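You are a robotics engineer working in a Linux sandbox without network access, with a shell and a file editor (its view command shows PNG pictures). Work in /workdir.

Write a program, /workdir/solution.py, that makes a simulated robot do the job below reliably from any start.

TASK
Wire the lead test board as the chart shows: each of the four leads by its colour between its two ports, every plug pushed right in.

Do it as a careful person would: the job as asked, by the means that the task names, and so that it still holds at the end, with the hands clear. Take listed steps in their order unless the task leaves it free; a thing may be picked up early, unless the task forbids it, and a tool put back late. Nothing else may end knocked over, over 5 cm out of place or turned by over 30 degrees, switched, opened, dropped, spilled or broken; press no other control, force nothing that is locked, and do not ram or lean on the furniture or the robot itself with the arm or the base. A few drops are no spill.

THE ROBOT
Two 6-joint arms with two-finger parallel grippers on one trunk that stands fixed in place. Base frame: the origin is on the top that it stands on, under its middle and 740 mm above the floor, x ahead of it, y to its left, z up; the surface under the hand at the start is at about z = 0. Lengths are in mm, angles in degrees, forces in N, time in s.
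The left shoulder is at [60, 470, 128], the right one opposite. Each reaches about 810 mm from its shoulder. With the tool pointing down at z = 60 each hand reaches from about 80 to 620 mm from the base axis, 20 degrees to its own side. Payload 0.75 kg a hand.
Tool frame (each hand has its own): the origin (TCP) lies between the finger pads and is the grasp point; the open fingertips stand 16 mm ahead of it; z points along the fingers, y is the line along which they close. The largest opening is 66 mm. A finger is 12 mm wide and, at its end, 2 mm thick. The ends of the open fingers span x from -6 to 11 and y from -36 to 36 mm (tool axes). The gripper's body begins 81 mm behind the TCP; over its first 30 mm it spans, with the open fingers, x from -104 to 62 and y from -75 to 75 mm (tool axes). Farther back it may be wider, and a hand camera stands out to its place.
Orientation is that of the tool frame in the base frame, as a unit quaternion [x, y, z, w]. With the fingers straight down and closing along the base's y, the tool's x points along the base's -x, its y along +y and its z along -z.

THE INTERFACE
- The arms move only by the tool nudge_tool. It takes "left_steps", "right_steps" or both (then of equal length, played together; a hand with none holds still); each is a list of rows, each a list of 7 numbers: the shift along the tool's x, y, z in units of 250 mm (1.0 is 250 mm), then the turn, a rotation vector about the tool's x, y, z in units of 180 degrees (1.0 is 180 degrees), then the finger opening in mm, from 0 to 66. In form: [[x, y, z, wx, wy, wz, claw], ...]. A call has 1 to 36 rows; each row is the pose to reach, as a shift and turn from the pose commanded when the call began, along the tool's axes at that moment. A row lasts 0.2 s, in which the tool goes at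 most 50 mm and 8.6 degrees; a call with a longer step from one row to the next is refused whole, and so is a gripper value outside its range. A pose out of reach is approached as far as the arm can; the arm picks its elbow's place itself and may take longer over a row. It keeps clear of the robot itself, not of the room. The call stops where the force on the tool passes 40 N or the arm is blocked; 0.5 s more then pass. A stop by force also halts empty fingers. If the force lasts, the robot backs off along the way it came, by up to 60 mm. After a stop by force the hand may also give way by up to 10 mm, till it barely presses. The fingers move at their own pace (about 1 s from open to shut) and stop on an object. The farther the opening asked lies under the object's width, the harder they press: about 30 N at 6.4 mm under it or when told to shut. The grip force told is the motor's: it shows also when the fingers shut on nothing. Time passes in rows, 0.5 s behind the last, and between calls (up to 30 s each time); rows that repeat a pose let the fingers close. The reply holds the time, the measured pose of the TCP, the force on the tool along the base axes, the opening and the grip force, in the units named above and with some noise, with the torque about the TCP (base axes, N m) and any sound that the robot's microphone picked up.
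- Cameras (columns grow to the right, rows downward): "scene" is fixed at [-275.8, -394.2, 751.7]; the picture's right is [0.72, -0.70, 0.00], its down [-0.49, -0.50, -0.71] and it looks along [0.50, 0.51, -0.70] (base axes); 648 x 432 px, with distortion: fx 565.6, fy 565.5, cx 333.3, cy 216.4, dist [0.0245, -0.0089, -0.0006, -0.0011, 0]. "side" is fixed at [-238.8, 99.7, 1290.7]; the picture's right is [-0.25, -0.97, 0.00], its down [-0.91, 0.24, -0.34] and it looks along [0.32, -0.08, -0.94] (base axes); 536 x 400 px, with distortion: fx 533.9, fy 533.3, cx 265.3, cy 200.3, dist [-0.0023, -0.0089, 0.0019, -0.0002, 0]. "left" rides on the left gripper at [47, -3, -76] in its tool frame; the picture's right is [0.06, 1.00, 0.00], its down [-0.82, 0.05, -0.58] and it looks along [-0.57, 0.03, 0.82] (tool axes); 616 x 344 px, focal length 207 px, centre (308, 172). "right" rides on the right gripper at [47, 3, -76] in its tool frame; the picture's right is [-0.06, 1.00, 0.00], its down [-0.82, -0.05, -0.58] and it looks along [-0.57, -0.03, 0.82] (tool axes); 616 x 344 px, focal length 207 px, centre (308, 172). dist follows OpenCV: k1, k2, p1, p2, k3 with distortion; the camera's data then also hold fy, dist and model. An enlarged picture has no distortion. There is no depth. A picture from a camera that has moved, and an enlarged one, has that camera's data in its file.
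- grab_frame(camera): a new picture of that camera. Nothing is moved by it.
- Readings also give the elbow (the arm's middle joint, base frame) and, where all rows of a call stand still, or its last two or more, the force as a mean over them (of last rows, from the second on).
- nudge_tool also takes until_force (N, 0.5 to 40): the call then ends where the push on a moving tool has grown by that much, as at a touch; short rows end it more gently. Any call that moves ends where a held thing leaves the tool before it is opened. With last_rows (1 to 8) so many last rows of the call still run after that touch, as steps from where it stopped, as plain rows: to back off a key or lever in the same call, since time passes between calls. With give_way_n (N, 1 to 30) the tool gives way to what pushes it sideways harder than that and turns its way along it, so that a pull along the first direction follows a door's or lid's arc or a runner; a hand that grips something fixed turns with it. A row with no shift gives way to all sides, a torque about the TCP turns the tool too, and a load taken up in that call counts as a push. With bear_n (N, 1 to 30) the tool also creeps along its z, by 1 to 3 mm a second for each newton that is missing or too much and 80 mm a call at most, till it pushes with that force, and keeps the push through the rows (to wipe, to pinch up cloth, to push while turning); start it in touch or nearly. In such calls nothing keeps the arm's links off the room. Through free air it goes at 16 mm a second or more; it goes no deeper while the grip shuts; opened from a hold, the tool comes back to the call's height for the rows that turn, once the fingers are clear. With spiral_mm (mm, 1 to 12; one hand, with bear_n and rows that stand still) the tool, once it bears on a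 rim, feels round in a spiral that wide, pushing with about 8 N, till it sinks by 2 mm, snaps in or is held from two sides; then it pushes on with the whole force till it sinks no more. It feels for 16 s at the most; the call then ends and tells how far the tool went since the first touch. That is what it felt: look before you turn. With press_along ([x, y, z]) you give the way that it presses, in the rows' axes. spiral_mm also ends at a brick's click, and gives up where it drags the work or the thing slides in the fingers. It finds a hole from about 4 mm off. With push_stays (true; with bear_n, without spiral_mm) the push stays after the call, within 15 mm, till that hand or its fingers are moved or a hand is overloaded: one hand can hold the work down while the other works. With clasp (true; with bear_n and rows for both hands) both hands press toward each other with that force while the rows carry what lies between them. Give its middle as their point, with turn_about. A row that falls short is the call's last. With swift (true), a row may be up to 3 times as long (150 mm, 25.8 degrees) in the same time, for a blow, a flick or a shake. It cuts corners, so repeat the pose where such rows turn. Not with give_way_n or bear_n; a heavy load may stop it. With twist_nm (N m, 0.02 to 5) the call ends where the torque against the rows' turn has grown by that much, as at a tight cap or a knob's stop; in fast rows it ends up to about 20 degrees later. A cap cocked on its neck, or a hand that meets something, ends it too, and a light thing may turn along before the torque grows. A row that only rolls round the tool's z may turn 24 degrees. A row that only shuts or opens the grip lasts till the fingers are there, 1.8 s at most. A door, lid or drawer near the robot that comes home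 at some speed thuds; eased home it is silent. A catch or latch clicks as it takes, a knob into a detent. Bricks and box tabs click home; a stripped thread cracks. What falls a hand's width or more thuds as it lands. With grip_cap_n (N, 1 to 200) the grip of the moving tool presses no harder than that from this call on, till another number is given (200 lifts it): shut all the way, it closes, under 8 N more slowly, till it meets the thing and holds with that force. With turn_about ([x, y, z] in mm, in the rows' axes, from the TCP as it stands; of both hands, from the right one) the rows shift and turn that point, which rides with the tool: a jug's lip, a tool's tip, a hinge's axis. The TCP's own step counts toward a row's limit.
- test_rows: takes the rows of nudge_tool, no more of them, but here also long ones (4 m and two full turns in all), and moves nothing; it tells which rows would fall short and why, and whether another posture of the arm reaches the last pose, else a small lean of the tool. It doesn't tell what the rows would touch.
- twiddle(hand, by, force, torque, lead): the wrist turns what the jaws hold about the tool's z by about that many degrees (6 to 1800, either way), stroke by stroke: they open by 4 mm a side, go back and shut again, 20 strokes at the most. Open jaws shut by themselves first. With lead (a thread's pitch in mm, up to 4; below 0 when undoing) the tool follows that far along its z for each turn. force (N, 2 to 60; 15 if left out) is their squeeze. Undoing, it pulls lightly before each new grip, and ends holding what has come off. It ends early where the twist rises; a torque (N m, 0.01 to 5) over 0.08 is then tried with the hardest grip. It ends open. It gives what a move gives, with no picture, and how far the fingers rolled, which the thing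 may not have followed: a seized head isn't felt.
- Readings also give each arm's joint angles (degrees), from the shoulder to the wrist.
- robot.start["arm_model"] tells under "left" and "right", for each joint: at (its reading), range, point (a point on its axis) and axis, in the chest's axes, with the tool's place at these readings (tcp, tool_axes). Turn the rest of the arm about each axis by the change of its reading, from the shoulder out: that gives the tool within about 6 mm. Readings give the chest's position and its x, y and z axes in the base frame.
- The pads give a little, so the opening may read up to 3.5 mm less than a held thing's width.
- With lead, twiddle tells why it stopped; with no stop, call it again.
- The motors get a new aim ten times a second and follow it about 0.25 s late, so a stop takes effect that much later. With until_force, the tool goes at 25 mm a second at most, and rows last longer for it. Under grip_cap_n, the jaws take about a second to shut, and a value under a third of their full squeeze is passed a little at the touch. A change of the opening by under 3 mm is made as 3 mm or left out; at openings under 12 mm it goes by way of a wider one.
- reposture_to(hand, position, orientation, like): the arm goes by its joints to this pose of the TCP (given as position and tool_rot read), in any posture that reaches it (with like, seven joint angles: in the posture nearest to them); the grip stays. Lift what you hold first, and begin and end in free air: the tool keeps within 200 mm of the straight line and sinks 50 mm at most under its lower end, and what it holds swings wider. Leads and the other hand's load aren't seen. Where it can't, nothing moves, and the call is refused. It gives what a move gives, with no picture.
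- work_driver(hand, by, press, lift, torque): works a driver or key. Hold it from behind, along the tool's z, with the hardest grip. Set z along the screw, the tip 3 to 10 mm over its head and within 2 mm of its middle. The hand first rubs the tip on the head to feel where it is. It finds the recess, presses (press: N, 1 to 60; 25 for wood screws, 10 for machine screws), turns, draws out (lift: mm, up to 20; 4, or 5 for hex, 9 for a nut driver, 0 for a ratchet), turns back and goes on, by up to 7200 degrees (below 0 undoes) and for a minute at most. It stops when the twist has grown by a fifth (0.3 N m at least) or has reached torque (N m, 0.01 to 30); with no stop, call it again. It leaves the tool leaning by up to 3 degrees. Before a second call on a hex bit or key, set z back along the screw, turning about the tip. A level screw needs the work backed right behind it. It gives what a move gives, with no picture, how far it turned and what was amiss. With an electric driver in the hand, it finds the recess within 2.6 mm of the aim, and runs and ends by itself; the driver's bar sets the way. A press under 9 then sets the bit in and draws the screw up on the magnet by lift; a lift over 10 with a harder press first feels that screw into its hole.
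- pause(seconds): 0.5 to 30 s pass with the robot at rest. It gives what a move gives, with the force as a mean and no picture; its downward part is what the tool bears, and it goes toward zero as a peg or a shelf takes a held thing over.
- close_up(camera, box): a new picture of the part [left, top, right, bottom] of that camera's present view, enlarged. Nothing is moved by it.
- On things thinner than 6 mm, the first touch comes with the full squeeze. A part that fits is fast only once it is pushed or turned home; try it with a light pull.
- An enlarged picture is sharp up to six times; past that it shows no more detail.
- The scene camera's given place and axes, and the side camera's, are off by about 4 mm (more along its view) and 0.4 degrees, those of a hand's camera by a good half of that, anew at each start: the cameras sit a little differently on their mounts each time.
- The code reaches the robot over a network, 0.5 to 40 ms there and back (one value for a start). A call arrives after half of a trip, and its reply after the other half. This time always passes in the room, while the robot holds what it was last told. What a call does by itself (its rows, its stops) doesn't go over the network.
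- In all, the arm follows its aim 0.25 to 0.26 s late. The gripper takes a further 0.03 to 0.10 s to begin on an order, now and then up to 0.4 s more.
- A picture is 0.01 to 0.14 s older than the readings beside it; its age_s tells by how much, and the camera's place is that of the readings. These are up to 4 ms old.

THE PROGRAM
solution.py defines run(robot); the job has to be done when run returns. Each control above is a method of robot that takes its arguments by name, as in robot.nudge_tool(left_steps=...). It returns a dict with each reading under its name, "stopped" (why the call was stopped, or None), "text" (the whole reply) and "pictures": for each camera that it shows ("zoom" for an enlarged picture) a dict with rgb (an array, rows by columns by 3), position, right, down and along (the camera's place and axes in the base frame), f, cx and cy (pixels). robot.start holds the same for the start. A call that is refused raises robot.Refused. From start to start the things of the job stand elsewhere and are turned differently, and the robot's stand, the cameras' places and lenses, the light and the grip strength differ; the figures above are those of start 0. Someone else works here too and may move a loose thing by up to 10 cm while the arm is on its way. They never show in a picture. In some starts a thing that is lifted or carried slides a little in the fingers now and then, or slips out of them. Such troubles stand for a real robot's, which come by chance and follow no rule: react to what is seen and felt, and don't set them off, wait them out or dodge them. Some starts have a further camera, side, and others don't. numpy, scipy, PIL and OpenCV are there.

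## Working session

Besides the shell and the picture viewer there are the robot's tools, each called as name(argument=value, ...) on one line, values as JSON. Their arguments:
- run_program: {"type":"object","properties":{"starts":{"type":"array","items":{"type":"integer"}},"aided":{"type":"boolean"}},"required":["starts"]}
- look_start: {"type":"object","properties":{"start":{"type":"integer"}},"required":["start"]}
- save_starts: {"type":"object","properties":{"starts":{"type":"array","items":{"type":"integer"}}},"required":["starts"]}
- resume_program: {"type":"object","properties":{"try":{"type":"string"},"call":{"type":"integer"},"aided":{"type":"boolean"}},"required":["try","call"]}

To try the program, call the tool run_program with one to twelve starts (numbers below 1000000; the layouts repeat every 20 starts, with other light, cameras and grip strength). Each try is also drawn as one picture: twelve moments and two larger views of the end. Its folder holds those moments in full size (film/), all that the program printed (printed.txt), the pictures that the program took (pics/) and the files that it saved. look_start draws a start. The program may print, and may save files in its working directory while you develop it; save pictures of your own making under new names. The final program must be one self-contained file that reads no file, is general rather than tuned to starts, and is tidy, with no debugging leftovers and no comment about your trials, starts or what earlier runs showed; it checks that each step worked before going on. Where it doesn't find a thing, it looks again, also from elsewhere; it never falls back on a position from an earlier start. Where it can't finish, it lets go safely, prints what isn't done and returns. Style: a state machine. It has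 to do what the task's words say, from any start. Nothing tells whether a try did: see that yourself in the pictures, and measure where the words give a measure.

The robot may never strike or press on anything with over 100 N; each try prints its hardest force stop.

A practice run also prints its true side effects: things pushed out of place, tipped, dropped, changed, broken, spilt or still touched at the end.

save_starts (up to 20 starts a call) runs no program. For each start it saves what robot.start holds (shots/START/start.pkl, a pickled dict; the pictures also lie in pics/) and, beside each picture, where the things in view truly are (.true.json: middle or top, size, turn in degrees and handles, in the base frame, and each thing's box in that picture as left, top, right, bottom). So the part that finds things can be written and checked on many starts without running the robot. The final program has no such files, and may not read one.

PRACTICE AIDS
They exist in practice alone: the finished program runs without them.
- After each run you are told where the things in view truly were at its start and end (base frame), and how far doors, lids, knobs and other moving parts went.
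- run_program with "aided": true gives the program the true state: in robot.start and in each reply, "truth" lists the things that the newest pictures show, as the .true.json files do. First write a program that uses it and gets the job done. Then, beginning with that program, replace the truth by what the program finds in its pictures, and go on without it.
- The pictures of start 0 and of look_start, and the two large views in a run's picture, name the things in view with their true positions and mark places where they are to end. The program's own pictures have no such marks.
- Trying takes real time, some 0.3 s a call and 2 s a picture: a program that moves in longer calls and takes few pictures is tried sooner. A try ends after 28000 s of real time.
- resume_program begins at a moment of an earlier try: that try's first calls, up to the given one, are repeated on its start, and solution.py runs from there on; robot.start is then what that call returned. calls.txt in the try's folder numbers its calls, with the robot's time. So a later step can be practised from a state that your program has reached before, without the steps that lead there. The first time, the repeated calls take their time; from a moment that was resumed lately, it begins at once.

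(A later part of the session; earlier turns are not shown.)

run_program(starts=[300,301,302,303,304,305,306,307,308,309,310,311])

```text
start 300: the program ran to its end; ended at 653 s after 511 calls; force stops 0; side effects: none; picture: runs/030_start300/film.png
truly, at the start (base frame, mm): red lead middle [155.0, -214.0, 10.0]; red wide plug middle [124.0, -73.0, 13.0], turned 4.0 degrees; red narrow plug middle [168.0, -69.0, 13.0], turned 4.0 degrees; yellow lead middle [129.0, 213.0, 10.0]; yellow wide plug middle [116.0, 68.0, 13.0], turned -176.0 degrees; yellow barrel plug middle [160.0, 71.0, 14.0], turned -176.0 degrees; blue lead middle [225.0, 218.0, 10.0]; blue wide plug middle [212.0, 74.0, 13.0], turned -176.0 degrees; blue narrow plug middle [256.0, 76.0, 13.0], turned -176.0 degrees; green lead middle [251.0, -208.0, 10.0]; green jack plug middle [220.0, -63.0, 14.0], turned 4.0 degrees; green jack plug middle [264.0, -61.0, 14.0], turned 4.0 degrees; lead test board middle [250.0, 6.0, 69.0], turned -86.0 degrees; wiring chart middle [544.0, 55.0, 133.0], turned -91.0 degrees; blue polishing cloth middle [308.0, 524.0, 18.0], its own corners [[249.0, 597.0, 9.0], [287.0, 515.0, 1.0], [296.0, 469.0, 4.0], [362.0, 604.0, 1.0]], 26% lying open
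truly, at the end (base frame, mm): red lead middle [247.0, 181.0, 32.0]; red wide plug middle [298.0, 127.0, 41.0], turned -86.0 degrees; red narrow plug middle [289.0, 281.0, 40.0], turned -87.0 degrees; yellow lead middle [228.0, 121.0, 21.0]; yellow wide plug middle [292.0, 227.0, 40.0], turned -86.0 degrees; yellow barrel plug middle [309.0, -43.0, 40.0], turned -87.0 degrees; blue lead middle [259.0, -32.0, 20.0]; blue wide plug middle [301.0, 73.0, 40.0], turned -88.0 degrees; blue narrow plug middle [320.0, -208.0, 40.0], turned -87.0 degrees; green lead middle [247.0, -225.0, 23.0]; green jack plug middle [316.0, -97.0, 40.0], turned -86.0 degrees; green jack plug middle [326.0, -261.0, 40.0], turned -87.0 degrees; blue polishing cloth middle [308.0, 524.0, 18.0], its own corners [[249.0, 597.0, 9.0], [287.0, 515.0, 1.0], [296.0, 469.0, 4.0], [362.0, 604.0, 1.0]], 26% lying open; purple t-shirt middle [369.0, -567.0, 44.0], its own corners (two of the hem, then the upper outer ends) [[462.0, -559.0, 4.0], [358.0, -586.0, 2.0], [449.0, -439.0, 12.0], [437.0, -627.0, 1.0]], the middle of its top edge [258.0, -536.0, 4.0], 12% lying open; lead test board middle [251.0, 6.0, 69.0], turned -86.0 degrees
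All eight plugs are in as the chart shows.

start 301: the program ran to its end; ended at 522 s after 396 calls; force stops 0; side effects: none; picture: runs/030_start301/film.png
truly, at the start (base frame, mm): red lead middle [205.0, -214.0, 10.0]; red wide plug middle [181.0, -71.0, 13.0], turned 1.0 degrees; red narrow plug middle [225.0, -69.0, 13.0], turned 1.0 degrees; yellow lead middle [200.0, 215.0, 10.0]; yellow wide plug middle [180.0, 70.0, 13.0], turned -179.0 degrees; yellow barrel plug middle [224.0, 71.0, 14.0], turned -179.0 degrees; blue lead middle [296.0, 215.0, 10.0]; blue wide plug middle [276.0, 71.0, 13.0], turned -179.0 degrees; blue narrow plug middle [320.0, 71.0, 13.0], turned -179.0 degrees; green lead middle [301.0, -213.0, 10.0]; green jack plug middle [277.0, -66.0, 14.0], turned 1.0 degrees; green jack plug middle [321.0, -66.0, 14.0], turned 1.0 degrees; lead test board middle [310.0, 1.0, 69.0], turned -89.0 degrees; wiring chart middle [598.0, 42.0, 133.0], turned -90.0 degrees
truly, at the end (base frame, mm): red lead middle [273.0, 144.0, 24.0]; red wide plug middle [364.0, 119.0, 40.0], turned -89.0 degrees; red narrow plug middle [363.0, 273.0, 40.0], turned -88.0 degrees; yellow lead middle [301.0, 122.0, 19.0]; yellow wide plug middle [363.0, 220.0, 40.0], turned -89.0 degrees; yellow barrel plug middle [366.0, -51.0, 40.0], turned -90.0 degrees; blue lead middle [318.0, -36.0, 20.0]; blue wide plug middle [365.0, 65.0, 40.0], turned -90.0 degrees; blue narrow plug middle [368.0, -216.0, 40.0], turned -89.0 degrees; green lead middle [295.0, -229.0, 22.0]; green jack plug middle [370.0, -105.0, 40.0], turned -89.0 degrees; green jack plug middle [372.0, -270.0, 40.0], turned -90.0 degrees; blue polishing cloth middle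 [358.0, 524.0, 18.0], its own corners [[299.0, 597.0, 9.0], [337.0, 515.0, 1.0], [346.0, 469.0, 4.0], [412.0, 604.0, 1.0]], 26% lying open; purple t-shirt middle [419.0, -567.0, 44.0], its own corners (two of the hem, then the upper outer ends) [[512.0, -559.0, 4.0], [408.0, -586.0, 2.0], [499.0, -439.0, 12.0], [487.0, -627.0, 1.0]], the middle of its top edge [308.0, -536.0, 4.0], 12% lying open; lead test board middle [311.0, 1.0, 69.0], turned -89.0 degrees
All eight plugs are in as the chart shows.

start 302: the program ran to its end; ended at 573 s after 437 calls; force stops 0; side effects: none; picture: runs/030_start302/film.png
truly, at the start (base frame, mm): red lead middle [230.0, -254.0, 10.0]; red wide plug middle [213.0, -110.0, 13.0], turned -2.0 degrees; red narrow plug middle [257.0, -110.0, 13.0], turned -2.0 degrees; yellow lead middle [243.0, 174.0, 10.0]; yellow wide plug middle [217.0, 31.0, 13.0], turned 178.0 degrees; yellow barrel plug middle [261.0, 29.0, 14.0], turned 178.0 degrees; blue lead middle [339.0, 171.0, 10.0]; blue wide plug middle [313.0, 28.0, 13.0], turned 178.0 degrees; blue narrow plug middle [357.0, 26.0, 13.0], turned 178.0 degrees; green lead middle [326.0, -257.0, 10.0]; green jack plug middle [309.0, -109.0, 14.0], turned -2.0 degrees; green jack plug middle [353.0, -111.0, 14.0], turned -2.0 degrees; lead test board middle [345.0, -43.0, 69.0], turned -92.0 degrees; wiring chart middle [632.0, 4.0, 133.0], turned -92.0 degrees
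truly, at the end (base frame, mm): red lead middle [326.0, 98.0, 20.0]; red wide plug middle [404.0, 72.0, 40.0], turned -92.0 degrees; red narrow plug middle [409.0, 227.0, 40.0], turned -92.0 degrees; yellow lead middle [339.0, 78.0, 26.0]; yellow wide plug middle [407.0, 173.0, 40.0], turned -92.0 degrees; yellow barrel plug middle [399.0, -98.0, 40.0], turned -92.0 degrees; blue lead middle [356.0, -82.0, 19.0]; blue wide plug middle [402.0, 18.0, 40.0], turned -92.0 degrees; blue narrow plug middle [394.0, -263.0, 40.0], turned -92.0 degrees; green lead middle [321.0, -274.0, 23.0]; green jack plug middle [400.0, -152.0, 40.0], turned -91.0 degrees; green jack plug middle [395.0, -317.0, 40.0], turned -92.0 degrees; blue polishing cloth middle [409.0, 474.0, 18.0], its own corners [[349.0, 547.0, 9.0], [387.0, 465.0, 1.0], [396.0, 419.0, 4.0], [462.0, 554.0, 1.0]], 26% lying open; purple t-shirt middle [468.0, -618.0, 44.0], its own corners (two of the hem, then the upper outer ends) [[562.0, -610.0, 4.0], [458.0, -637.0, 2.0], [549.0, -489.0, 12.0], [537.0, -677.0, 1.0]], the middle of its top edge [358.0, -586.0, 4.0], 12% lying open; lead test board middle [346.0, -43.0, 69.0], turned -92.0 degrees; wiring chart middle [632.0, 4.0, 133.0], turned -92.0 degrees
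All eight plugs are in as the chart shows.

start 303: the program ran to its end; ended at 528 s after 381 calls; force stops 0; side effects: none; picture: runs/030_start303/film.png
truly, at the start (base frame, mm): red lead middle [255.0, -99.0, 10.0]; red wide plug middle [232.0, 44.0, 13.0], turned 0.0 degrees; red narrow plug middle [277.0, 45.0, 13.0], turned 0.0 degrees; yellow lead middle [254.0, 329.0, 10.0]; yellow wide plug middle [232.0, 185.0, 13.0], turned -180.0 degrees; yellow barrel plug middle [276.0, 185.0, 14.0], turned -180.0 degrees; blue lead middle [350.0, 328.0, 10.0]; blue wide plug middle [328.0, 185.0, 13.0], turned -180.0 degrees; blue narrow plug middle [372.0, 184.0, 13.0], turned -180.0 degrees; green lead middle [351.0, -99.0, 10.0]; green jack plug middle [328.0, 47.0, 14.0], turned 0.0 degrees; green jack plug middle [372.0, 47.0, 14.0], turned 0.0 degrees; lead test board middle [362.0, 115.0, 69.0], turned -90.0 degrees; wiring chart middle [642.0, 123.0, 133.0], turned -88.0 degrees
truly, at the end (base frame, mm): red lead middle [355.0, 253.0, 24.0]; red wide plug middle [417.0, 232.0, 41.0], turned -90.0 degrees; red narrow plug middle [418.0, 387.0, 40.0], turned -91.0 degrees; yellow lead middle [350.0, 238.0, 26.0]; yellow wide plug middle [417.0, 332.0, 40.0], turned -90.0 degrees; yellow barrel plug middle [418.0, 62.0, 40.0], turned -90.0 degrees; blue lead middle [374.0, 85.0, 21.0]; blue wide plug middle [418.0, 178.0, 40.0], turned -90.0 degrees; blue narrow plug middle [419.0, -103.0, 40.0], turned -91.0 degrees; green lead middle [347.0, -114.0, 22.0]; green jack plug middle [421.0, 8.0, 40.0], turned -90.0 degrees; green jack plug middle [422.0, -157.0, 40.0], turned -90.0 degrees; blue polishing cloth middle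 [408.0, 624.0, 18.0], its own corners [[349.0, 697.0, 9.0], [387.0, 615.0, 1.0], [396.0, 569.0, 4.0], [462.0, 704.0, 1.0]], 26% lying open; purple t-shirt middle [468.0, -467.0, 44.0], its own corners (two of the hem, then the upper outer ends) [[562.0, -459.0, 4.0], [458.0, -486.0, 2.0], [549.0, -339.0, 12.0], [537.0, -527.0, 1.0]], the middle of its top edge [358.0, -436.0, 4.0], 12% lying open; lead test board middle [363.0, 115.0, 69.0], turned -90.0 degrees
All eight plugs are in as the chart shows.

start 304: the program ran to its end; ended at 619 s after 473 calls; force stops 0; side effects: none; picture: runs/030_start304/film.png
truly, at the start (base frame, mm): red lead middle [252.0, -243.0, 10.0]; red wide plug middle [233.0, -100.0, 13.0], turned -1.0 degrees; red narrow plug middle [277.0, -100.0, 13.0], turned -1.0 degrees; yellow lead middle [262.0, 185.0, 10.0]; yellow wide plug middle [237.0, 41.0, 13.0], turned 179.0 degrees; yellow barrel plug middle [280.0, 40.0, 14.0], turned 179.0 degrees; blue lead middle [358.0, 182.0, 10.0]; blue wide plug middle [332.0, 39.0, 13.0], turned 179.0 degrees; blue narrow plug middle [376.0, 38.0, 13.0], turned 179.0 degrees; green lead middle [348.0, -245.0, 10.0]; green jack plug middle [329.0, -98.0, 14.0], turned -1.0 degrees; green jack plug middle [373.0, -99.0, 14.0], turned -1.0 degrees; lead test board middle [365.0, -32.0, 69.0], turned -91.0 degrees; wiring chart middle [645.0, -35.0, 133.0], turned -90.0 degrees; blue polishing cloth middle [409.0, 474.0, 18.0], its own corners [[349.0, 547.0, 9.0], [387.0, 465.0, 1.0], [396.0, 419.0, 4.0], [462.0, 554.0, 1.0]], 26% lying open
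truly, at the end (base frame, mm): red lead middle [345.0, 109.0, 21.0]; red wide plug middle [423.0, 84.0, 41.0], turned -91.0 degrees; red narrow plug middle [427.0, 239.0, 40.0], turned -93.0 degrees; yellow lead middle [358.0, 87.0, 23.0]; yellow wide plug middle [425.0, 184.0, 40.0], turned -91.0 degrees; yellow barrel plug middle [419.0, -86.0, 40.0], turned -92.0 degrees; blue lead middle [370.0, -70.0, 21.0]; blue wide plug middle [422.0, 30.0, 40.0], turned -91.0 degrees; blue narrow plug middle [416.0, -251.0, 40.0], turned -92.0 degrees; green lead middle [355.0, -268.0, 24.0]; green jack plug middle [421.0, -140.0, 40.0], turned 89.0 degrees; green jack plug middle [418.0, -305.0, 40.0], turned -91.0 degrees; blue polishing cloth middle [409.0, 474.0, 18.0], its own corners [[349.0, 547.0, 9.0], [387.0, 465.0, 1.0], [396.0, 419.0, 4.0], [462.0, 554.0, 1.0]], 26% lying open; purple t-shirt middle [468.0, -618.0, 44.0], its own corners (two of the hem, then the upper outer ends) [[562.0, -610.0, 4.0], [458.0, -637.0, 2.0], [549.0, -489.0, 12.0], [537.0, -677.0, 1.0]], the middle of its top edge [358.0, -586.0, 4.0], 12% lying open; lead test board middle [366.0, -32.0, 69.0], turned -91.0 degrees
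All eight plugs are in as the chart shows.

start 305: the program ran to its end; ended at 567 s after 428 calls; force stops 0; side effects: none; picture: runs/030_start305/film.png
truly, at the start (base frame, mm): red lead middle [186.0, -227.0, 10.0]; red wide plug middle [161.0, -84.0, 13.0], turned 1.0 degrees; red narrow plug middle [205.0, -82.0, 13.0], turned 1.0 degrees; yellow lead middle [179.0, 202.0, 10.0]; yellow wide plug middle [159.0, 57.0, 13.0], turned -179.0 degrees; yellow barrel plug middle [203.0, 58.0, 14.0], turned -179.0 degrees; blue lead middle [275.0, 202.0, 10.0]; blue wide plug middle [255.0, 59.0, 13.0], turned -179.0 degrees; blue narrow plug middle [299.0, 59.0, 13.0], turned -179.0 degrees; green lead middle [282.0, -225.0, 10.0]; green jack plug middle [257.0, -79.0, 14.0], turned 1.0 degrees; green jack plug middle [301.0, -78.0, 14.0], turned 1.0 degrees; lead test board middle [290.0, -11.0, 69.0], turned -89.0 degrees; wiring chart middle [580.0, 6.0, 133.0], turned -92.0 degrees
truly, at the end (base frame, mm): red lead middle [262.0, 127.0, 20.0]; red wide plug middle [344.0, 107.0, 40.0], turned -89.0 degrees; red narrow plug middle [342.0, 261.0, 40.0], turned -88.0 degrees; yellow lead middle [277.0, 106.0, 24.0]; yellow wide plug middle [342.0, 208.0, 40.0], turned -89.0 degrees; yellow barrel plug middle [347.0, -63.0, 40.0], turned -89.0 degrees; blue lead middle [298.0, -49.0, 20.0]; blue wide plug middle [344.0, 53.0, 40.0], turned -90.0 degrees; blue narrow plug middle [350.0, -228.0, 40.0], turned -90.0 degrees; green lead middle [276.0, -241.0, 22.0]; green jack plug middle [351.0, -118.0, 40.0], turned -88.0 degrees; green jack plug middle [353.0, -282.0, 40.0], turned -90.0 degrees; blue polishing cloth middle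 [358.0, 524.0, 18.0], its own corners [[299.0, 597.0, 9.0], [337.0, 515.0, 1.0], [346.0, 469.0, 4.0], [412.0, 604.0, 1.0]], 26% lying open; purple t-shirt middle [419.0, -567.0, 44.0], its own corners (two of the hem, then the upper outer ends) [[512.0, -559.0, 4.0], [408.0, -586.0, 2.0], [499.0, -439.0, 12.0], [487.0, -627.0, 1.0]], the middle of its top edge [308.0, -536.0, 4.0], 12% lying open; lead test board middle [291.0, -11.0, 69.0], turned -89.0 degrees
All eight plugs are in as the chart shows.

start 306: the program ran to its end; ended at 581 s after 439 calls; force stops 0; side effects: none; picture: runs/030_start306/film.png
truly, at the start (base frame, mm): red lead middle [231.0, -266.0, 10.0]; red wide plug middle [212.0, -122.0, 13.0], turned -1.0 degrees; red narrow plug middle [256.0, -122.0, 13.0], turned -1.0 degrees; yellow lead middle [241.0, 163.0, 10.0]; yellow wide plug middle [215.0, 19.0, 13.0], turned 179.0 degrees; yellow barrel plug middle [259.0, 18.0, 14.0], turned 179.0 degrees; blue lead middle [337.0, 160.0, 10.0]; blue wide plug middle [311.0, 17.0, 13.0], turned 179.0 degrees; blue narrow plug middle [355.0, 15.0, 13.0], turned 179.0 degrees; green lead middle [327.0, -268.0, 10.0]; green jack plug middle [308.0, -121.0, 14.0], turned -1.0 degrees; green jack plug middle [352.0, -122.0, 14.0], turned -1.0 degrees; lead test board middle [344.0, -54.0, 69.0], turned -91.0 degrees; wiring chart middle [637.0, -33.0, 133.0], turned -87.0 degrees
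truly, at the end (base frame, mm): red lead middle [326.0, 86.0, 20.0]; red wide plug middle [402.0, 61.0, 40.0], turned -91.0 degrees; red narrow plug middle [406.0, 216.0, 40.0], turned -91.0 degrees; yellow lead middle [337.0, 63.0, 23.0]; yellow wide plug middle [404.0, 162.0, 40.0], turned -90.0 degrees; yellow barrel plug middle [398.0, -109.0, 40.0], turned -92.0 degrees; blue lead middle [352.0, -93.0, 21.0]; blue wide plug middle [401.0, 7.0, 40.0], turned -92.0 degrees; blue narrow plug middle [395.0, -274.0, 40.0], turned -92.0 degrees; green lead middle [308.0, -277.0, 20.0]; green jack plug middle [400.0, -163.0, 40.0], turned -91.0 degrees; green jack plug middle [396.0, -328.0, 40.0], turned -92.0 degrees; blue polishing cloth middle [409.0, 474.0, 18.0], its own corners [[349.0, 547.0, 9.0], [387.0, 465.0, 1.0], [396.0, 419.0, 4.0], [462.0, 554.0, 1.0]], 26% lying open; purple t-shirt middle [468.0, -618.0, 44.0], its own corners (two of the hem, then the upper outer ends) [[562.0, -610.0, 4.0], [458.0, -637.0, 2.0], [549.0, -489.0, 12.0], [537.0, -677.0, 1.0]], the middle of its top edge [358.0, -586.0, 4.0], 12% lying open; lead test board middle [345.0, -55.0, 69.0], turned -91.0 degrees
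All eight plugs are in as the chart shows.

start 307: the program ran to its end; ended at 546 s after 419 calls; force stops 0; side effects: none; picture: runs/030_start307/film.png
truly, at the start (base frame, mm): red lead middle [190.0, -202.0, 10.0]; red wide plug middle [170.0, -58.0, 13.0], turned -1.0 degrees; red narrow plug middle [214.0, -58.0, 13.0], turned -1.0 degrees; yellow lead middle [197.0, 227.0, 10.0]; yellow wide plug middle [173.0, 83.0, 13.0], turned 179.0 degrees; yellow barrel plug middle [217.0, 82.0, 14.0], turned 179.0 degrees; blue lead middle [293.0, 224.0, 10.0]; blue wide plug middle [269.0, 81.0, 13.0], turned 179.0 degrees; blue narrow plug middle [313.0, 80.0, 13.0], turned 179.0 degrees; green lead middle [286.0, -203.0, 10.0]; green jack plug middle [266.0, -56.0, 14.0], turned -1.0 degrees; green jack plug middle [310.0, -57.0, 14.0], turned -1.0 degrees; lead test board middle [301.0, 10.0, 69.0], turned -91.0 degrees; wiring chart middle [595.0, 15.0, 133.0], turned -90.0 degrees; blue polishing cloth middle [358.0, 524.0, 18.0], its own corners [[299.0, 597.0, 9.0], [337.0, 515.0, 1.0], [346.0, 469.0, 4.0], [412.0, 604.0, 1.0]], 26% lying open
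truly, at the end (base frame, mm): red lead middle [278.0, 148.0, 25.0]; red wide plug middle [359.0, 126.0, 40.0], turned -91.0 degrees; red narrow plug middle [362.0, 280.0, 40.0], turned -89.0 degrees; yellow lead middle [288.0, 132.0, 22.0]; yellow wide plug middle [361.0, 227.0, 40.0], turned -91.0 degrees; yellow barrel plug middle [356.0, -44.0, 40.0], turned -92.0 degrees; blue lead middle [306.0, -26.0, 20.0]; blue wide plug middle [358.0, 73.0, 40.0], turned -93.0 degrees; blue narrow plug middle [353.0, -209.0, 40.0], turned -92.0 degrees; green lead middle [280.0, -218.0, 22.0]; green jack plug middle [358.0, -98.0, 40.0], turned -91.0 degrees; green jack plug middle [355.0, -263.0, 40.0], turned -92.0 degrees; blue polishing cloth middle [358.0, 524.0, 18.0], its own corners [[299.0, 597.0, 9.0], [337.0, 515.0, 1.0], [346.0, 469.0, 4.0], [412.0, 604.0, 1.0]], 26% lying open; purple t-shirt middle [419.0, -567.0, 44.0], its own corners (two of the hem, then the upper outer ends) [[512.0, -559.0, 4.0], [408.0, -586.0, 2.0], [499.0, -439.0, 12.0], [487.0, -627.0, 1.0]], the middle of its top edge [308.0, -536.0, 4.0], 12% lying open; lead test board middle [302.0, 10.0, 69.0], turned -91.0 degrees
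All eight plugs are in as the chart shows.

start 308: the program ran to its end; ended at 552 s after 420 calls; force stops 0; side effects: none; picture: runs/030_start308/film.png
truly, at the start (base frame, mm): red lead middle [185.0, -225.0, 10.0]; red wide plug middle [161.0, -82.0, 13.0], turned 1.0 degrees; red narrow plug middle [205.0, -80.0, 13.0], turned 1.0 degrees; yellow lead middle [180.0, 204.0, 10.0]; yellow wide plug middle [159.0, 59.0, 13.0], turned -179.0 degrees; yellow barrel plug middle [203.0, 60.0, 14.0], turned -179.0 degrees; blue lead middle [276.0, 204.0, 10.0]; blue wide plug middle [255.0, 61.0, 13.0], turned -179.0 degrees; blue narrow plug middle [299.0, 60.0, 13.0], turned -179.0 degrees; green lead middle [281.0, -224.0, 10.0]; green jack plug middle [257.0, -77.0, 14.0], turned 1.0 degrees; green jack plug middle [301.0, -77.0, 14.0], turned 1.0 degrees; lead test board middle [290.0, -10.0, 69.0], turned -89.0 degrees; wiring chart middle [575.0, 47.0, 133.0], turned -90.0 degrees; blue polishing cloth middle [359.0, 524.0, 18.0], its own corners [[299.0, 597.0, 9.0], [337.0, 515.0, 1.0], [346.0, 469.0, 4.0], [412.0, 604.0, 1.0]], 26% lying open
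truly, at the end (base frame, mm): red lead middle [256.0, 137.0, 22.0]; red wide plug middle [344.0, 108.0, 41.0], turned -89.0 degrees; red narrow plug middle [343.0, 263.0, 40.0], turned -89.0 degrees; yellow lead middle [281.0, 108.0, 23.0]; yellow wide plug middle [343.0, 209.0, 40.0], turned -89.0 degrees; yellow barrel plug middle [346.0, -62.0, 40.0], turned -90.0 degrees; blue lead middle [296.0, -48.0, 20.0]; blue wide plug middle [345.0, 54.0, 40.0], turned -90.0 degrees; blue narrow plug middle [348.0, -227.0, 40.0], turned -89.0 degrees; green lead middle [275.0, -240.0, 23.0]; green jack plug middle [350.0, -116.0, 40.0], turned -89.0 degrees; green jack plug middle [352.0, -281.0, 40.0], turned -90.0 degrees; blue polishing cloth middle [359.0, 524.0, 18.0], its own corners [[299.0, 597.0, 9.0], [337.0, 515.0, 1.0], [346.0, 469.0, 4.0], [412.0, 604.0, 1.0]], 26% lying open; purple t-shirt middle [418.0, -568.0, 44.0], its own corners (two of the hem, then the upper outer ends) [[512.0, -560.0, 4.0], [408.0, -587.0, 2.0], [499.0, -439.0, 12.0], [487.0, -627.0, 1.0]], the middle of its top edge [308.0, -536.0, 4.0], 12% lying open; lead test board middle [291.0, -10.0, 69.0], turned -89.0 degrees; wiring chart middle [575.0, 47.0, 133.0], turned -90.0 degrees
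All eight plugs are in as the chart shows.

start 309: the program ran to its end; ended at 734 s after 582 calls; force stops 0; side effects: none; picture: runs/030_start309/film.png
truly, at the start (base frame, mm): red lead middle [250.0, -254.0, 10.0]; red wide plug middle [229.0, -110.0, 13.0], turned -1.0 degrees; red narrow plug middle [273.0, -110.0, 13.0], turned -1.0 degrees; yellow lead middle [254.0, 175.0, 10.0]; yellow wide plug middle [231.0, 31.0, 13.0], turned 179.0 degrees; yellow barrel plug middle [275.0, 30.0, 14.0], turned 179.0 degrees; blue lead middle [351.0, 173.0, 10.0]; blue wide plug middle [327.0, 30.0, 13.0], turned 179.0 degrees; blue narrow plug middle [371.0, 29.0, 13.0], turned 179.0 degrees; green lead middle [346.0, -255.0, 10.0]; green jack plug middle [325.0, -108.0, 14.0], turned -1.0 degrees; green jack plug middle [369.0, -108.0, 14.0], turned -1.0 degrees; lead test board middle [360.0, -41.0, 69.0], turned -91.0 degrees; wiring chart middle [645.0, -35.0, 133.0], turned -90.0 degrees; blue polishing cloth middle [408.0, 474.0, 18.0], its own corners [[349.0, 547.0, 9.0], [387.0, 465.0, 1.0], [396.0, 419.0, 4.0], [462.0, 554.0, 1.0]], 26% lying open
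truly, at the end (base frame, mm): red lead middle [332.0, 101.0, 25.0]; red wide plug middle [417.0, 76.0, 40.0], turned -91.0 degrees; red narrow plug middle [419.0, 231.0, 40.0], turned -90.0 degrees; yellow lead middle [346.0, 81.0, 22.0]; yellow wide plug middle [418.0, 177.0, 40.0], turned -91.0 degrees; yellow barrel plug middle [416.0, -94.0, 40.0], turned -91.0 degrees; blue lead middle [367.0, -78.0, 20.0]; blue wide plug middle [416.0, 22.0, 40.0], turned -91.0 degrees; blue narrow plug middle [414.0, -259.0, 40.0], turned -92.0 degrees; green lead middle [339.0, -271.0, 23.0]; green jack plug middle [418.0, -148.0, 40.0], turned -90.0 degrees; green jack plug middle [417.0, -313.0, 40.0], turned -91.0 degrees; blue polishing cloth middle [408.0, 474.0, 18.0], its own corners [[349.0, 547.0, 9.0], [387.0, 465.0, 1.0], [396.0, 419.0, 4.0], [462.0, 554.0, 1.0]], 26% lying open; purple t-shirt middle [469.0, -617.0, 44.0], its own corners (two of the hem, then the upper outer ends) [[562.0, -609.0, 4.0], [458.0, -636.0, 2.0], [549.0, -489.0, 12.0], [537.0, -677.0, 1.0]], the middle of its top edge [358.0, -586.0, 4.0], 12% lying open; lead test board middle [361.0, -40.0, 69.0], turned -91.0 degrees
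All eight plugs are in as the chart shows.

start 310: the program ran to its end; ended at 582 s after 438 calls; force stops 0; side effects: none; picture: runs/030_start310/film.png
truly, at the start (base frame, mm): red lead middle [198.0, -213.0, 10.0]; red wide plug middle [174.0, -70.0, 13.0], turned 1.0 degrees; red narrow plug middle [218.0, -68.0, 13.0], turned 1.0 degrees; yellow lead middle [193.0, 216.0, 10.0]; yellow wide plug middle [173.0, 71.0, 13.0], turned -179.0 degrees; yellow barrel plug middle [217.0, 72.0, 14.0], turned -179.0 degrees; blue lead middle [289.0, 216.0, 10.0]; blue wide plug middle [269.0, 72.0, 13.0], turned -179.0 degrees; blue narrow plug middle [313.0, 72.0, 13.0], turned -179.0 degrees; green lead middle [294.0, -212.0, 10.0]; green jack plug middle [270.0, -65.0, 14.0], turned 1.0 degrees; green jack plug middle [314.0, -65.0, 14.0], turned 1.0 degrees; lead test board middle [303.0, 2.0, 69.0], turned -89.0 degrees; wiring chart middle [585.0, 7.0, 133.0], turned -90.0 degrees; blue polishing cloth middle [359.0, 524.0, 18.0], its own corners [[299.0, 597.0, 9.0], [337.0, 515.0, 1.0], [346.0, 469.0, 4.0], [412.0, 604.0, 1.0]], 26% lying open
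truly, at the end (base frame, mm): red lead middle [276.0, 145.0, 21.0]; red wide plug middle [358.0, 120.0, 41.0], turned -90.0 degrees; red narrow plug middle [357.0, 275.0, 40.0], turned -91.0 degrees; yellow lead middle [292.0, 119.0, 22.0]; yellow wide plug middle [357.0, 220.0, 40.0], turned -88.0 degrees; yellow barrel plug middle [360.0, -50.0, 40.0], turned -90.0 degrees; blue lead middle [311.0, -35.0, 20.0]; blue wide plug middle [358.0, 66.0, 40.0], turned -90.0 degrees; blue narrow plug middle [362.0, -215.0, 40.0], turned -90.0 degrees; green lead middle [288.0, -226.0, 22.0]; green jack plug middle [364.0, -104.0, 40.0], turned -89.0 degrees; green jack plug middle [365.0, -269.0, 40.0], turned -90.0 degrees; blue polishing cloth middle [359.0, 524.0, 18.0], its own corners [[299.0, 597.0, 9.0], [337.0, 515.0, 1.0], [346.0, 469.0, 4.0], [412.0, 604.0, 1.0]], 26% lying open; purple t-shirt middle [418.0, -568.0, 44.0], its own corners (two of the hem, then the upper outer ends) [[512.0, -560.0, 4.0], [408.0, -587.0, 2.0], [499.0, -439.0, 12.0], [487.0, -627.0, 1.0]], the middle of its top edge [308.0, -536.0, 4.0], 12% lying open; lead test board middle [305.0, 2.0, 69.0], turned -89.0 degrees
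All eight plugs are in as the chart shows.

start 311: the program ran to its end; ended at 537 s after 404 calls; force stops 0; side effects: none; picture: runs/030_start311/film.png
truly, at the start (base frame, mm): red lead middle [241.0, -175.0, 10.0]; red wide plug middle [218.0, -32.0, 13.0], turned 1.0 degrees; red narrow plug middle [262.0, -31.0, 13.0], turned 1.0 degrees; yellow lead middle [236.0, 253.0, 10.0]; yellow wide plug middle [216.0, 109.0, 13.0], turned -179.0 degrees; yellow barrel plug middle [260.0, 109.0, 14.0], turned -179.0 degrees; blue lead middle [333.0, 253.0, 10.0]; blue wide plug middle [312.0, 110.0, 13.0], turned -179.0 degrees; blue narrow plug middle [356.0, 109.0, 13.0], turned -179.0 degrees; green lead middle [337.0, -174.0, 10.0]; green jack plug middle [313.0, -28.0, 14.0], turned 1.0 degrees; green jack plug middle [357.0, -27.0, 14.0], turned 1.0 degrees; lead test board middle [347.0, 39.0, 69.0], turned -89.0 degrees; wiring chart middle [642.0, 86.0, 133.0], turned -89.0 degrees
truly, at the end (base frame, mm): red lead middle [311.0, 183.0, 26.0]; red wide plug middle [401.0, 157.0, 41.0], turned -89.0 degrees; red narrow plug middle [400.0, 311.0, 40.0], turned -88.0 degrees; yellow lead middle [328.0, 161.0, 22.0]; yellow wide plug middle [400.0, 258.0, 40.0], turned -90.0 degrees; yellow barrel plug middle [403.0, -13.0, 40.0], turned -90.0 degrees; blue lead middle [353.0, 3.0, 20.0]; blue wide plug middle [402.0, 103.0, 40.0], turned -90.0 degrees; blue narrow plug middle [405.0, -177.0, 40.0], turned -92.0 degrees; green lead middle [330.0, -191.0, 23.0]; green jack plug middle [407.0, -67.0, 40.0], turned -89.0 degrees; green jack plug middle [409.0, -232.0, 40.0], turned -90.0 degrees; blue polishing cloth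 middle [409.0, 574.0, 18.0], its own corners [[349.0, 647.0, 9.0], [387.0, 565.0, 1.0], [396.0, 519.0, 4.0], [462.0, 654.0, 1.0]], 26% lying open; purple t-shirt middle [468.0, -518.0, 44.0], its own corners (two of the hem, then the upper outer ends) [[562.0, -510.0, 4.0], [458.0, -537.0, 2.0], [549.0, -389.0, 12.0], [537.0, -577.0, 1.0]], the middle of its top edge [358.0, -486.0, 4.0], 12% lying open; lead test board middle [348.0, 39.0, 69.0], turned -89.0 degrees
All eight plugs are in as the chart shows.
```

```bash
cd /workdir; ls runs/030_start304 runs/030_start304/film | head -40; head -5 runs/030_start304/calls.txt; for d in runs/030_*; do echo $d snaps $(grep -ci snap $d/calls.txt) pops $(grep -ci "pop" $d/calls.txt) thud $(grep -ci thud $d/calls.txt) left $(grep -ci "left the\|slid\|slip" $d/calls.txt) stop $(grep -ci "stopped" $d/calls.txt); done
```

```text
runs/030_start304:
calls.txt
film
film.png
pics
printed.txt
solution.py

runs/030_start304/film:
00_0s.png
01_19s.png
02_54s.png
03_84s.png
04_106s.png
05_153s.png
06_195s.png
07_273s.png
08_338s.png
09_422s.png
10_579s.png
11_619s.png
1 0.1 s grab_frame
2 3.2 s close_up
3 5.2 s nudge_tool
4 5.2 s grab_frame
5 6.9 s nudge_tool
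runs/030_start300 snaps 0 pops 0 thud 0 left 0 stop 0
runs/030_start301 snaps 0 pops 0 thud 0 left 0 stop 0
runs/030_start302 snaps 0 pops 0 thud 0 left 0 stop 0
runs/030_start303 snaps 0 pops 0 thud 0 left 0 stop 0
runs/030_start304 snaps 0 pops 0 thud 0 left 0 stop 0
runs/030_start305 snaps 0 pops 0 thud 0 left 0 stop 0
runs/030_start306 snaps 0 pops 0 thud 0 left 0 stop 0
runs/030_start307 snaps 0 pops 0 thud 0 left 0 stop 0
runs/030_start308 snaps 0 pops 0 thud 0 left 0 stop 0
runs/030_start309 snaps 0 pops 0 thud 0 left 0 stop 0
runs/030_start310 snaps 0 pops 0 thud 0 left 0 stop 0
runs/030_start311 snaps 0 pops 0 thud 0 left 0 stop 0
```

View /workdir/runs/030_start304/film.png

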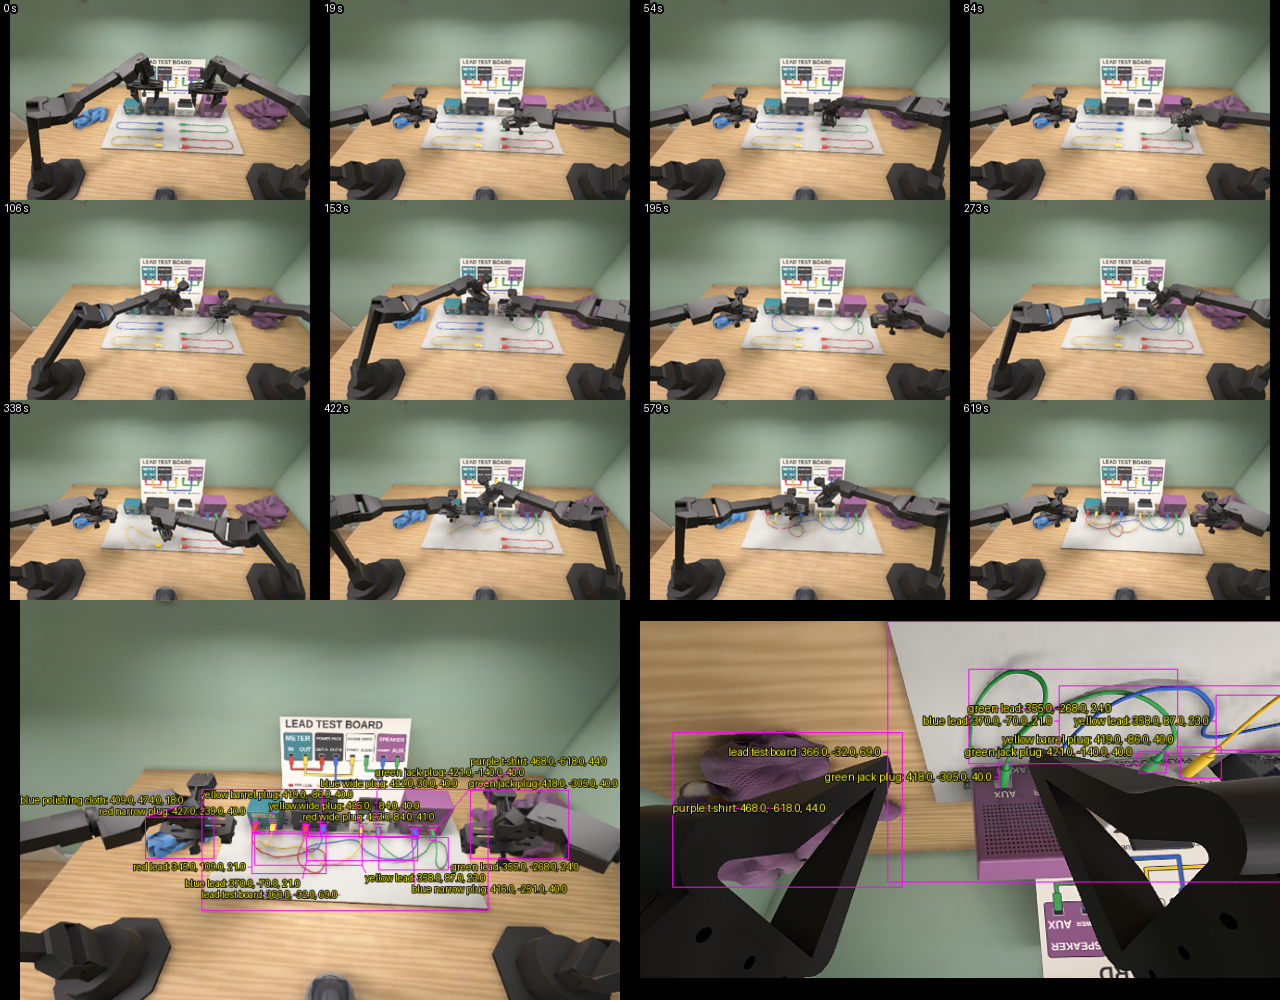

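```bash
cd /workdir/dev; cat > endcheck.py <<'EOF'
import numpy as np,sys
# order: red wide, red narrow, yellow wide, yellow barrel, blue wide, blue narrow, jack AUDIO, jack AUX ; board
D={
300:([298,127,289,281,292,227,309,-43,301,73,320,-208,316,-97,326,-261],[251,6]),
301:([364,119,363,273,363,220,366,-51,365,65,368,-216,370,-105,372,-270],[311,1]),
302:([404,72,409,227,407,173,399,-98,402,18,394,-263,400,-152,395,-317],[346,-43]),
303:([417,232,418,387,417,332,418,62,418,178,419,-103,421,8,422,-157],[363,115]),
304:([423,84,427,239,425,184,419,-86,422,30,416,-251,421,-140,418,-305],[366,-32]),
305:([344,107,342,261,342,208,347,-63,344,53,350,-228,351,-118,353,-282],[291,-11]),
306:([402,61,406,216,404,162,398,-109,401,7,395,-274,400,-163,396,-328],[345,-55]),
307:([359,126,362,280,361,227,356,-44,358,73,353,-209,358,-98,355,-263],[302,10]),
308:([344,108,343,263,343,209,346,-62,345,54,348,-227,350,-116,352,-281],[291,-10]),
309:([417,76,419,231,418,177,416,-94,416,22,414,-259,418,-148,417,-313],[361,-40]),
310:([358,120,357,275,357,220,360,-50,358,66,362,-215,364,-104,365,-269],[305,2]),
311:([401,157,400,311,400,258,403,-13,402,103,405,-177,407,-67,409,-232],[348,39]),
}
Y=np.array([117.1,272.3,218.3,-53,63.1,-218.2,-107,-272.2])
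X=np.array([54.3,55.3,54.3,54.9,54.3,55.3,57.9,57.9])
def check(D):
  for k,(p,b) in D.items():
    p=np.array(p,float).reshape(8,2)-b
    yaws=np.radians(np.arange(-6,6,0.01))
    def f(a):
        c,s=np.cos(a),np.sin(a); return np.c_[c*p[:,0]+s*p[:,1],-s*p[:,0]+c*p[:,1]]
    a=min(yaws,key=lambda a:np.var(f(a)[:,0]-X))
    q=f(a); print(k,'yaw %.1f'%np.degrees(a),'dx',np.round(q[:,0]-X,1),'max dy %.1f'%np.abs(q[:,1]-Y).max())
if __name__=='__main__': check(D)
EOF
python endcheck.py; ls ../runs/030_start304/pics | tail -16
```

```text
300 yaw 3.6 dx [ 0.2 -0.1  0.5 -0.1 -0.2  0.1  0.5  0.1] max dy 1.0
301 yaw 0.6 dx [-0.  -0.4  0.  -0.5  0.4 -0.6 -0.   0.2] max dy 0.9
302 yaw -1.8 dx [ 0.1 -0.8 -0.1 -0.2 -0.2 -0.4 -0.5 -0.3] max dy 0.5
303 yaw 0.1 dx [-0.   0.3  0.2 -0.   0.8  0.2 -0.1  0.5] max dy 1.4
304 yaw -1.3 dx [ 0.1 -0.4 -0.2 -0.7  0.3 -0.4 -0.5  0.2] max dy 1.0
305 yaw 0.9 dx [ 0.5 -0.   0.1  0.3 -0.3  0.3  0.4 -0.2] max dy 1.1
306 yaw -1.3 dx [-0.  -0.7 -0.4 -0.7  0.2 -0.2 -0.4 -0.5] max dy 0.5
307 yaw -1.1 dx [ 0.5 -0.4  0.6  0.1  0.5 -0.1  0.1  0.3] max dy 1.2
308 yaw 0.6 dx [-0.  -0.4  0.  -0.5  0.4 -0.6 -0.   0.2] max dy 0.6
309 yaw -0.6 dx [ 0.6  0.   0.6  0.6  0.1 -0.2  0.2  0.8] max dy 0.8
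310 yaw 0.6 dx [-0.1 -0.6 -0.2 -0.4 -0.7 -0.4  0.1 -0.6] max dy 0.8
311 yaw 0.6 dx [-0.  -0.4  0.  -0.5  0.4 -0.6 -0.   0.2] max dy 1.6
508_zoom.json
508_zoom.png
509_left.json
509_left.png
512_zoom.json
512_zoom.png
513_left.json
513_left.png
516_zoom.json
516_zoom.png
517_right.json
517_right.png
519_zoom.json
519_zoom.png
520_right.json
520_right.png
```

```bash
cd /workdir; cat > dev/endmont.py <<'EOF'
import sys,glob,cv2,numpy as np
def mont(dirs,out):
    rows=[]
    for d in dirs:
        z=sorted(glob.glob(d+'/pics/*_zoom.png'),key=lambda s:int(s.split('/')[-1].split('_')[0]))[-4:]
        ims=[cv2.resize(cv2.imread(f),(400,224),interpolation=cv2.INTER_AREA)[::-1,::-1].copy() for f in z]
        cv2.putText(ims[0],d.split('start')[-1],(4,20),0,0.7,(0,255,255),2)
        rows.append(np.hstack(ims))
    cv2.imwrite(out,np.vstack(rows))
ds=sorted(glob.glob('runs/'+sys.argv[1]+'_*'))
mont(ds[:6],'v/a.png'); 
if ds[6:]: mont(ds[6:],'v/b.png')
EOF
python dev/endmont.py 030
```

```text
(no output)
```

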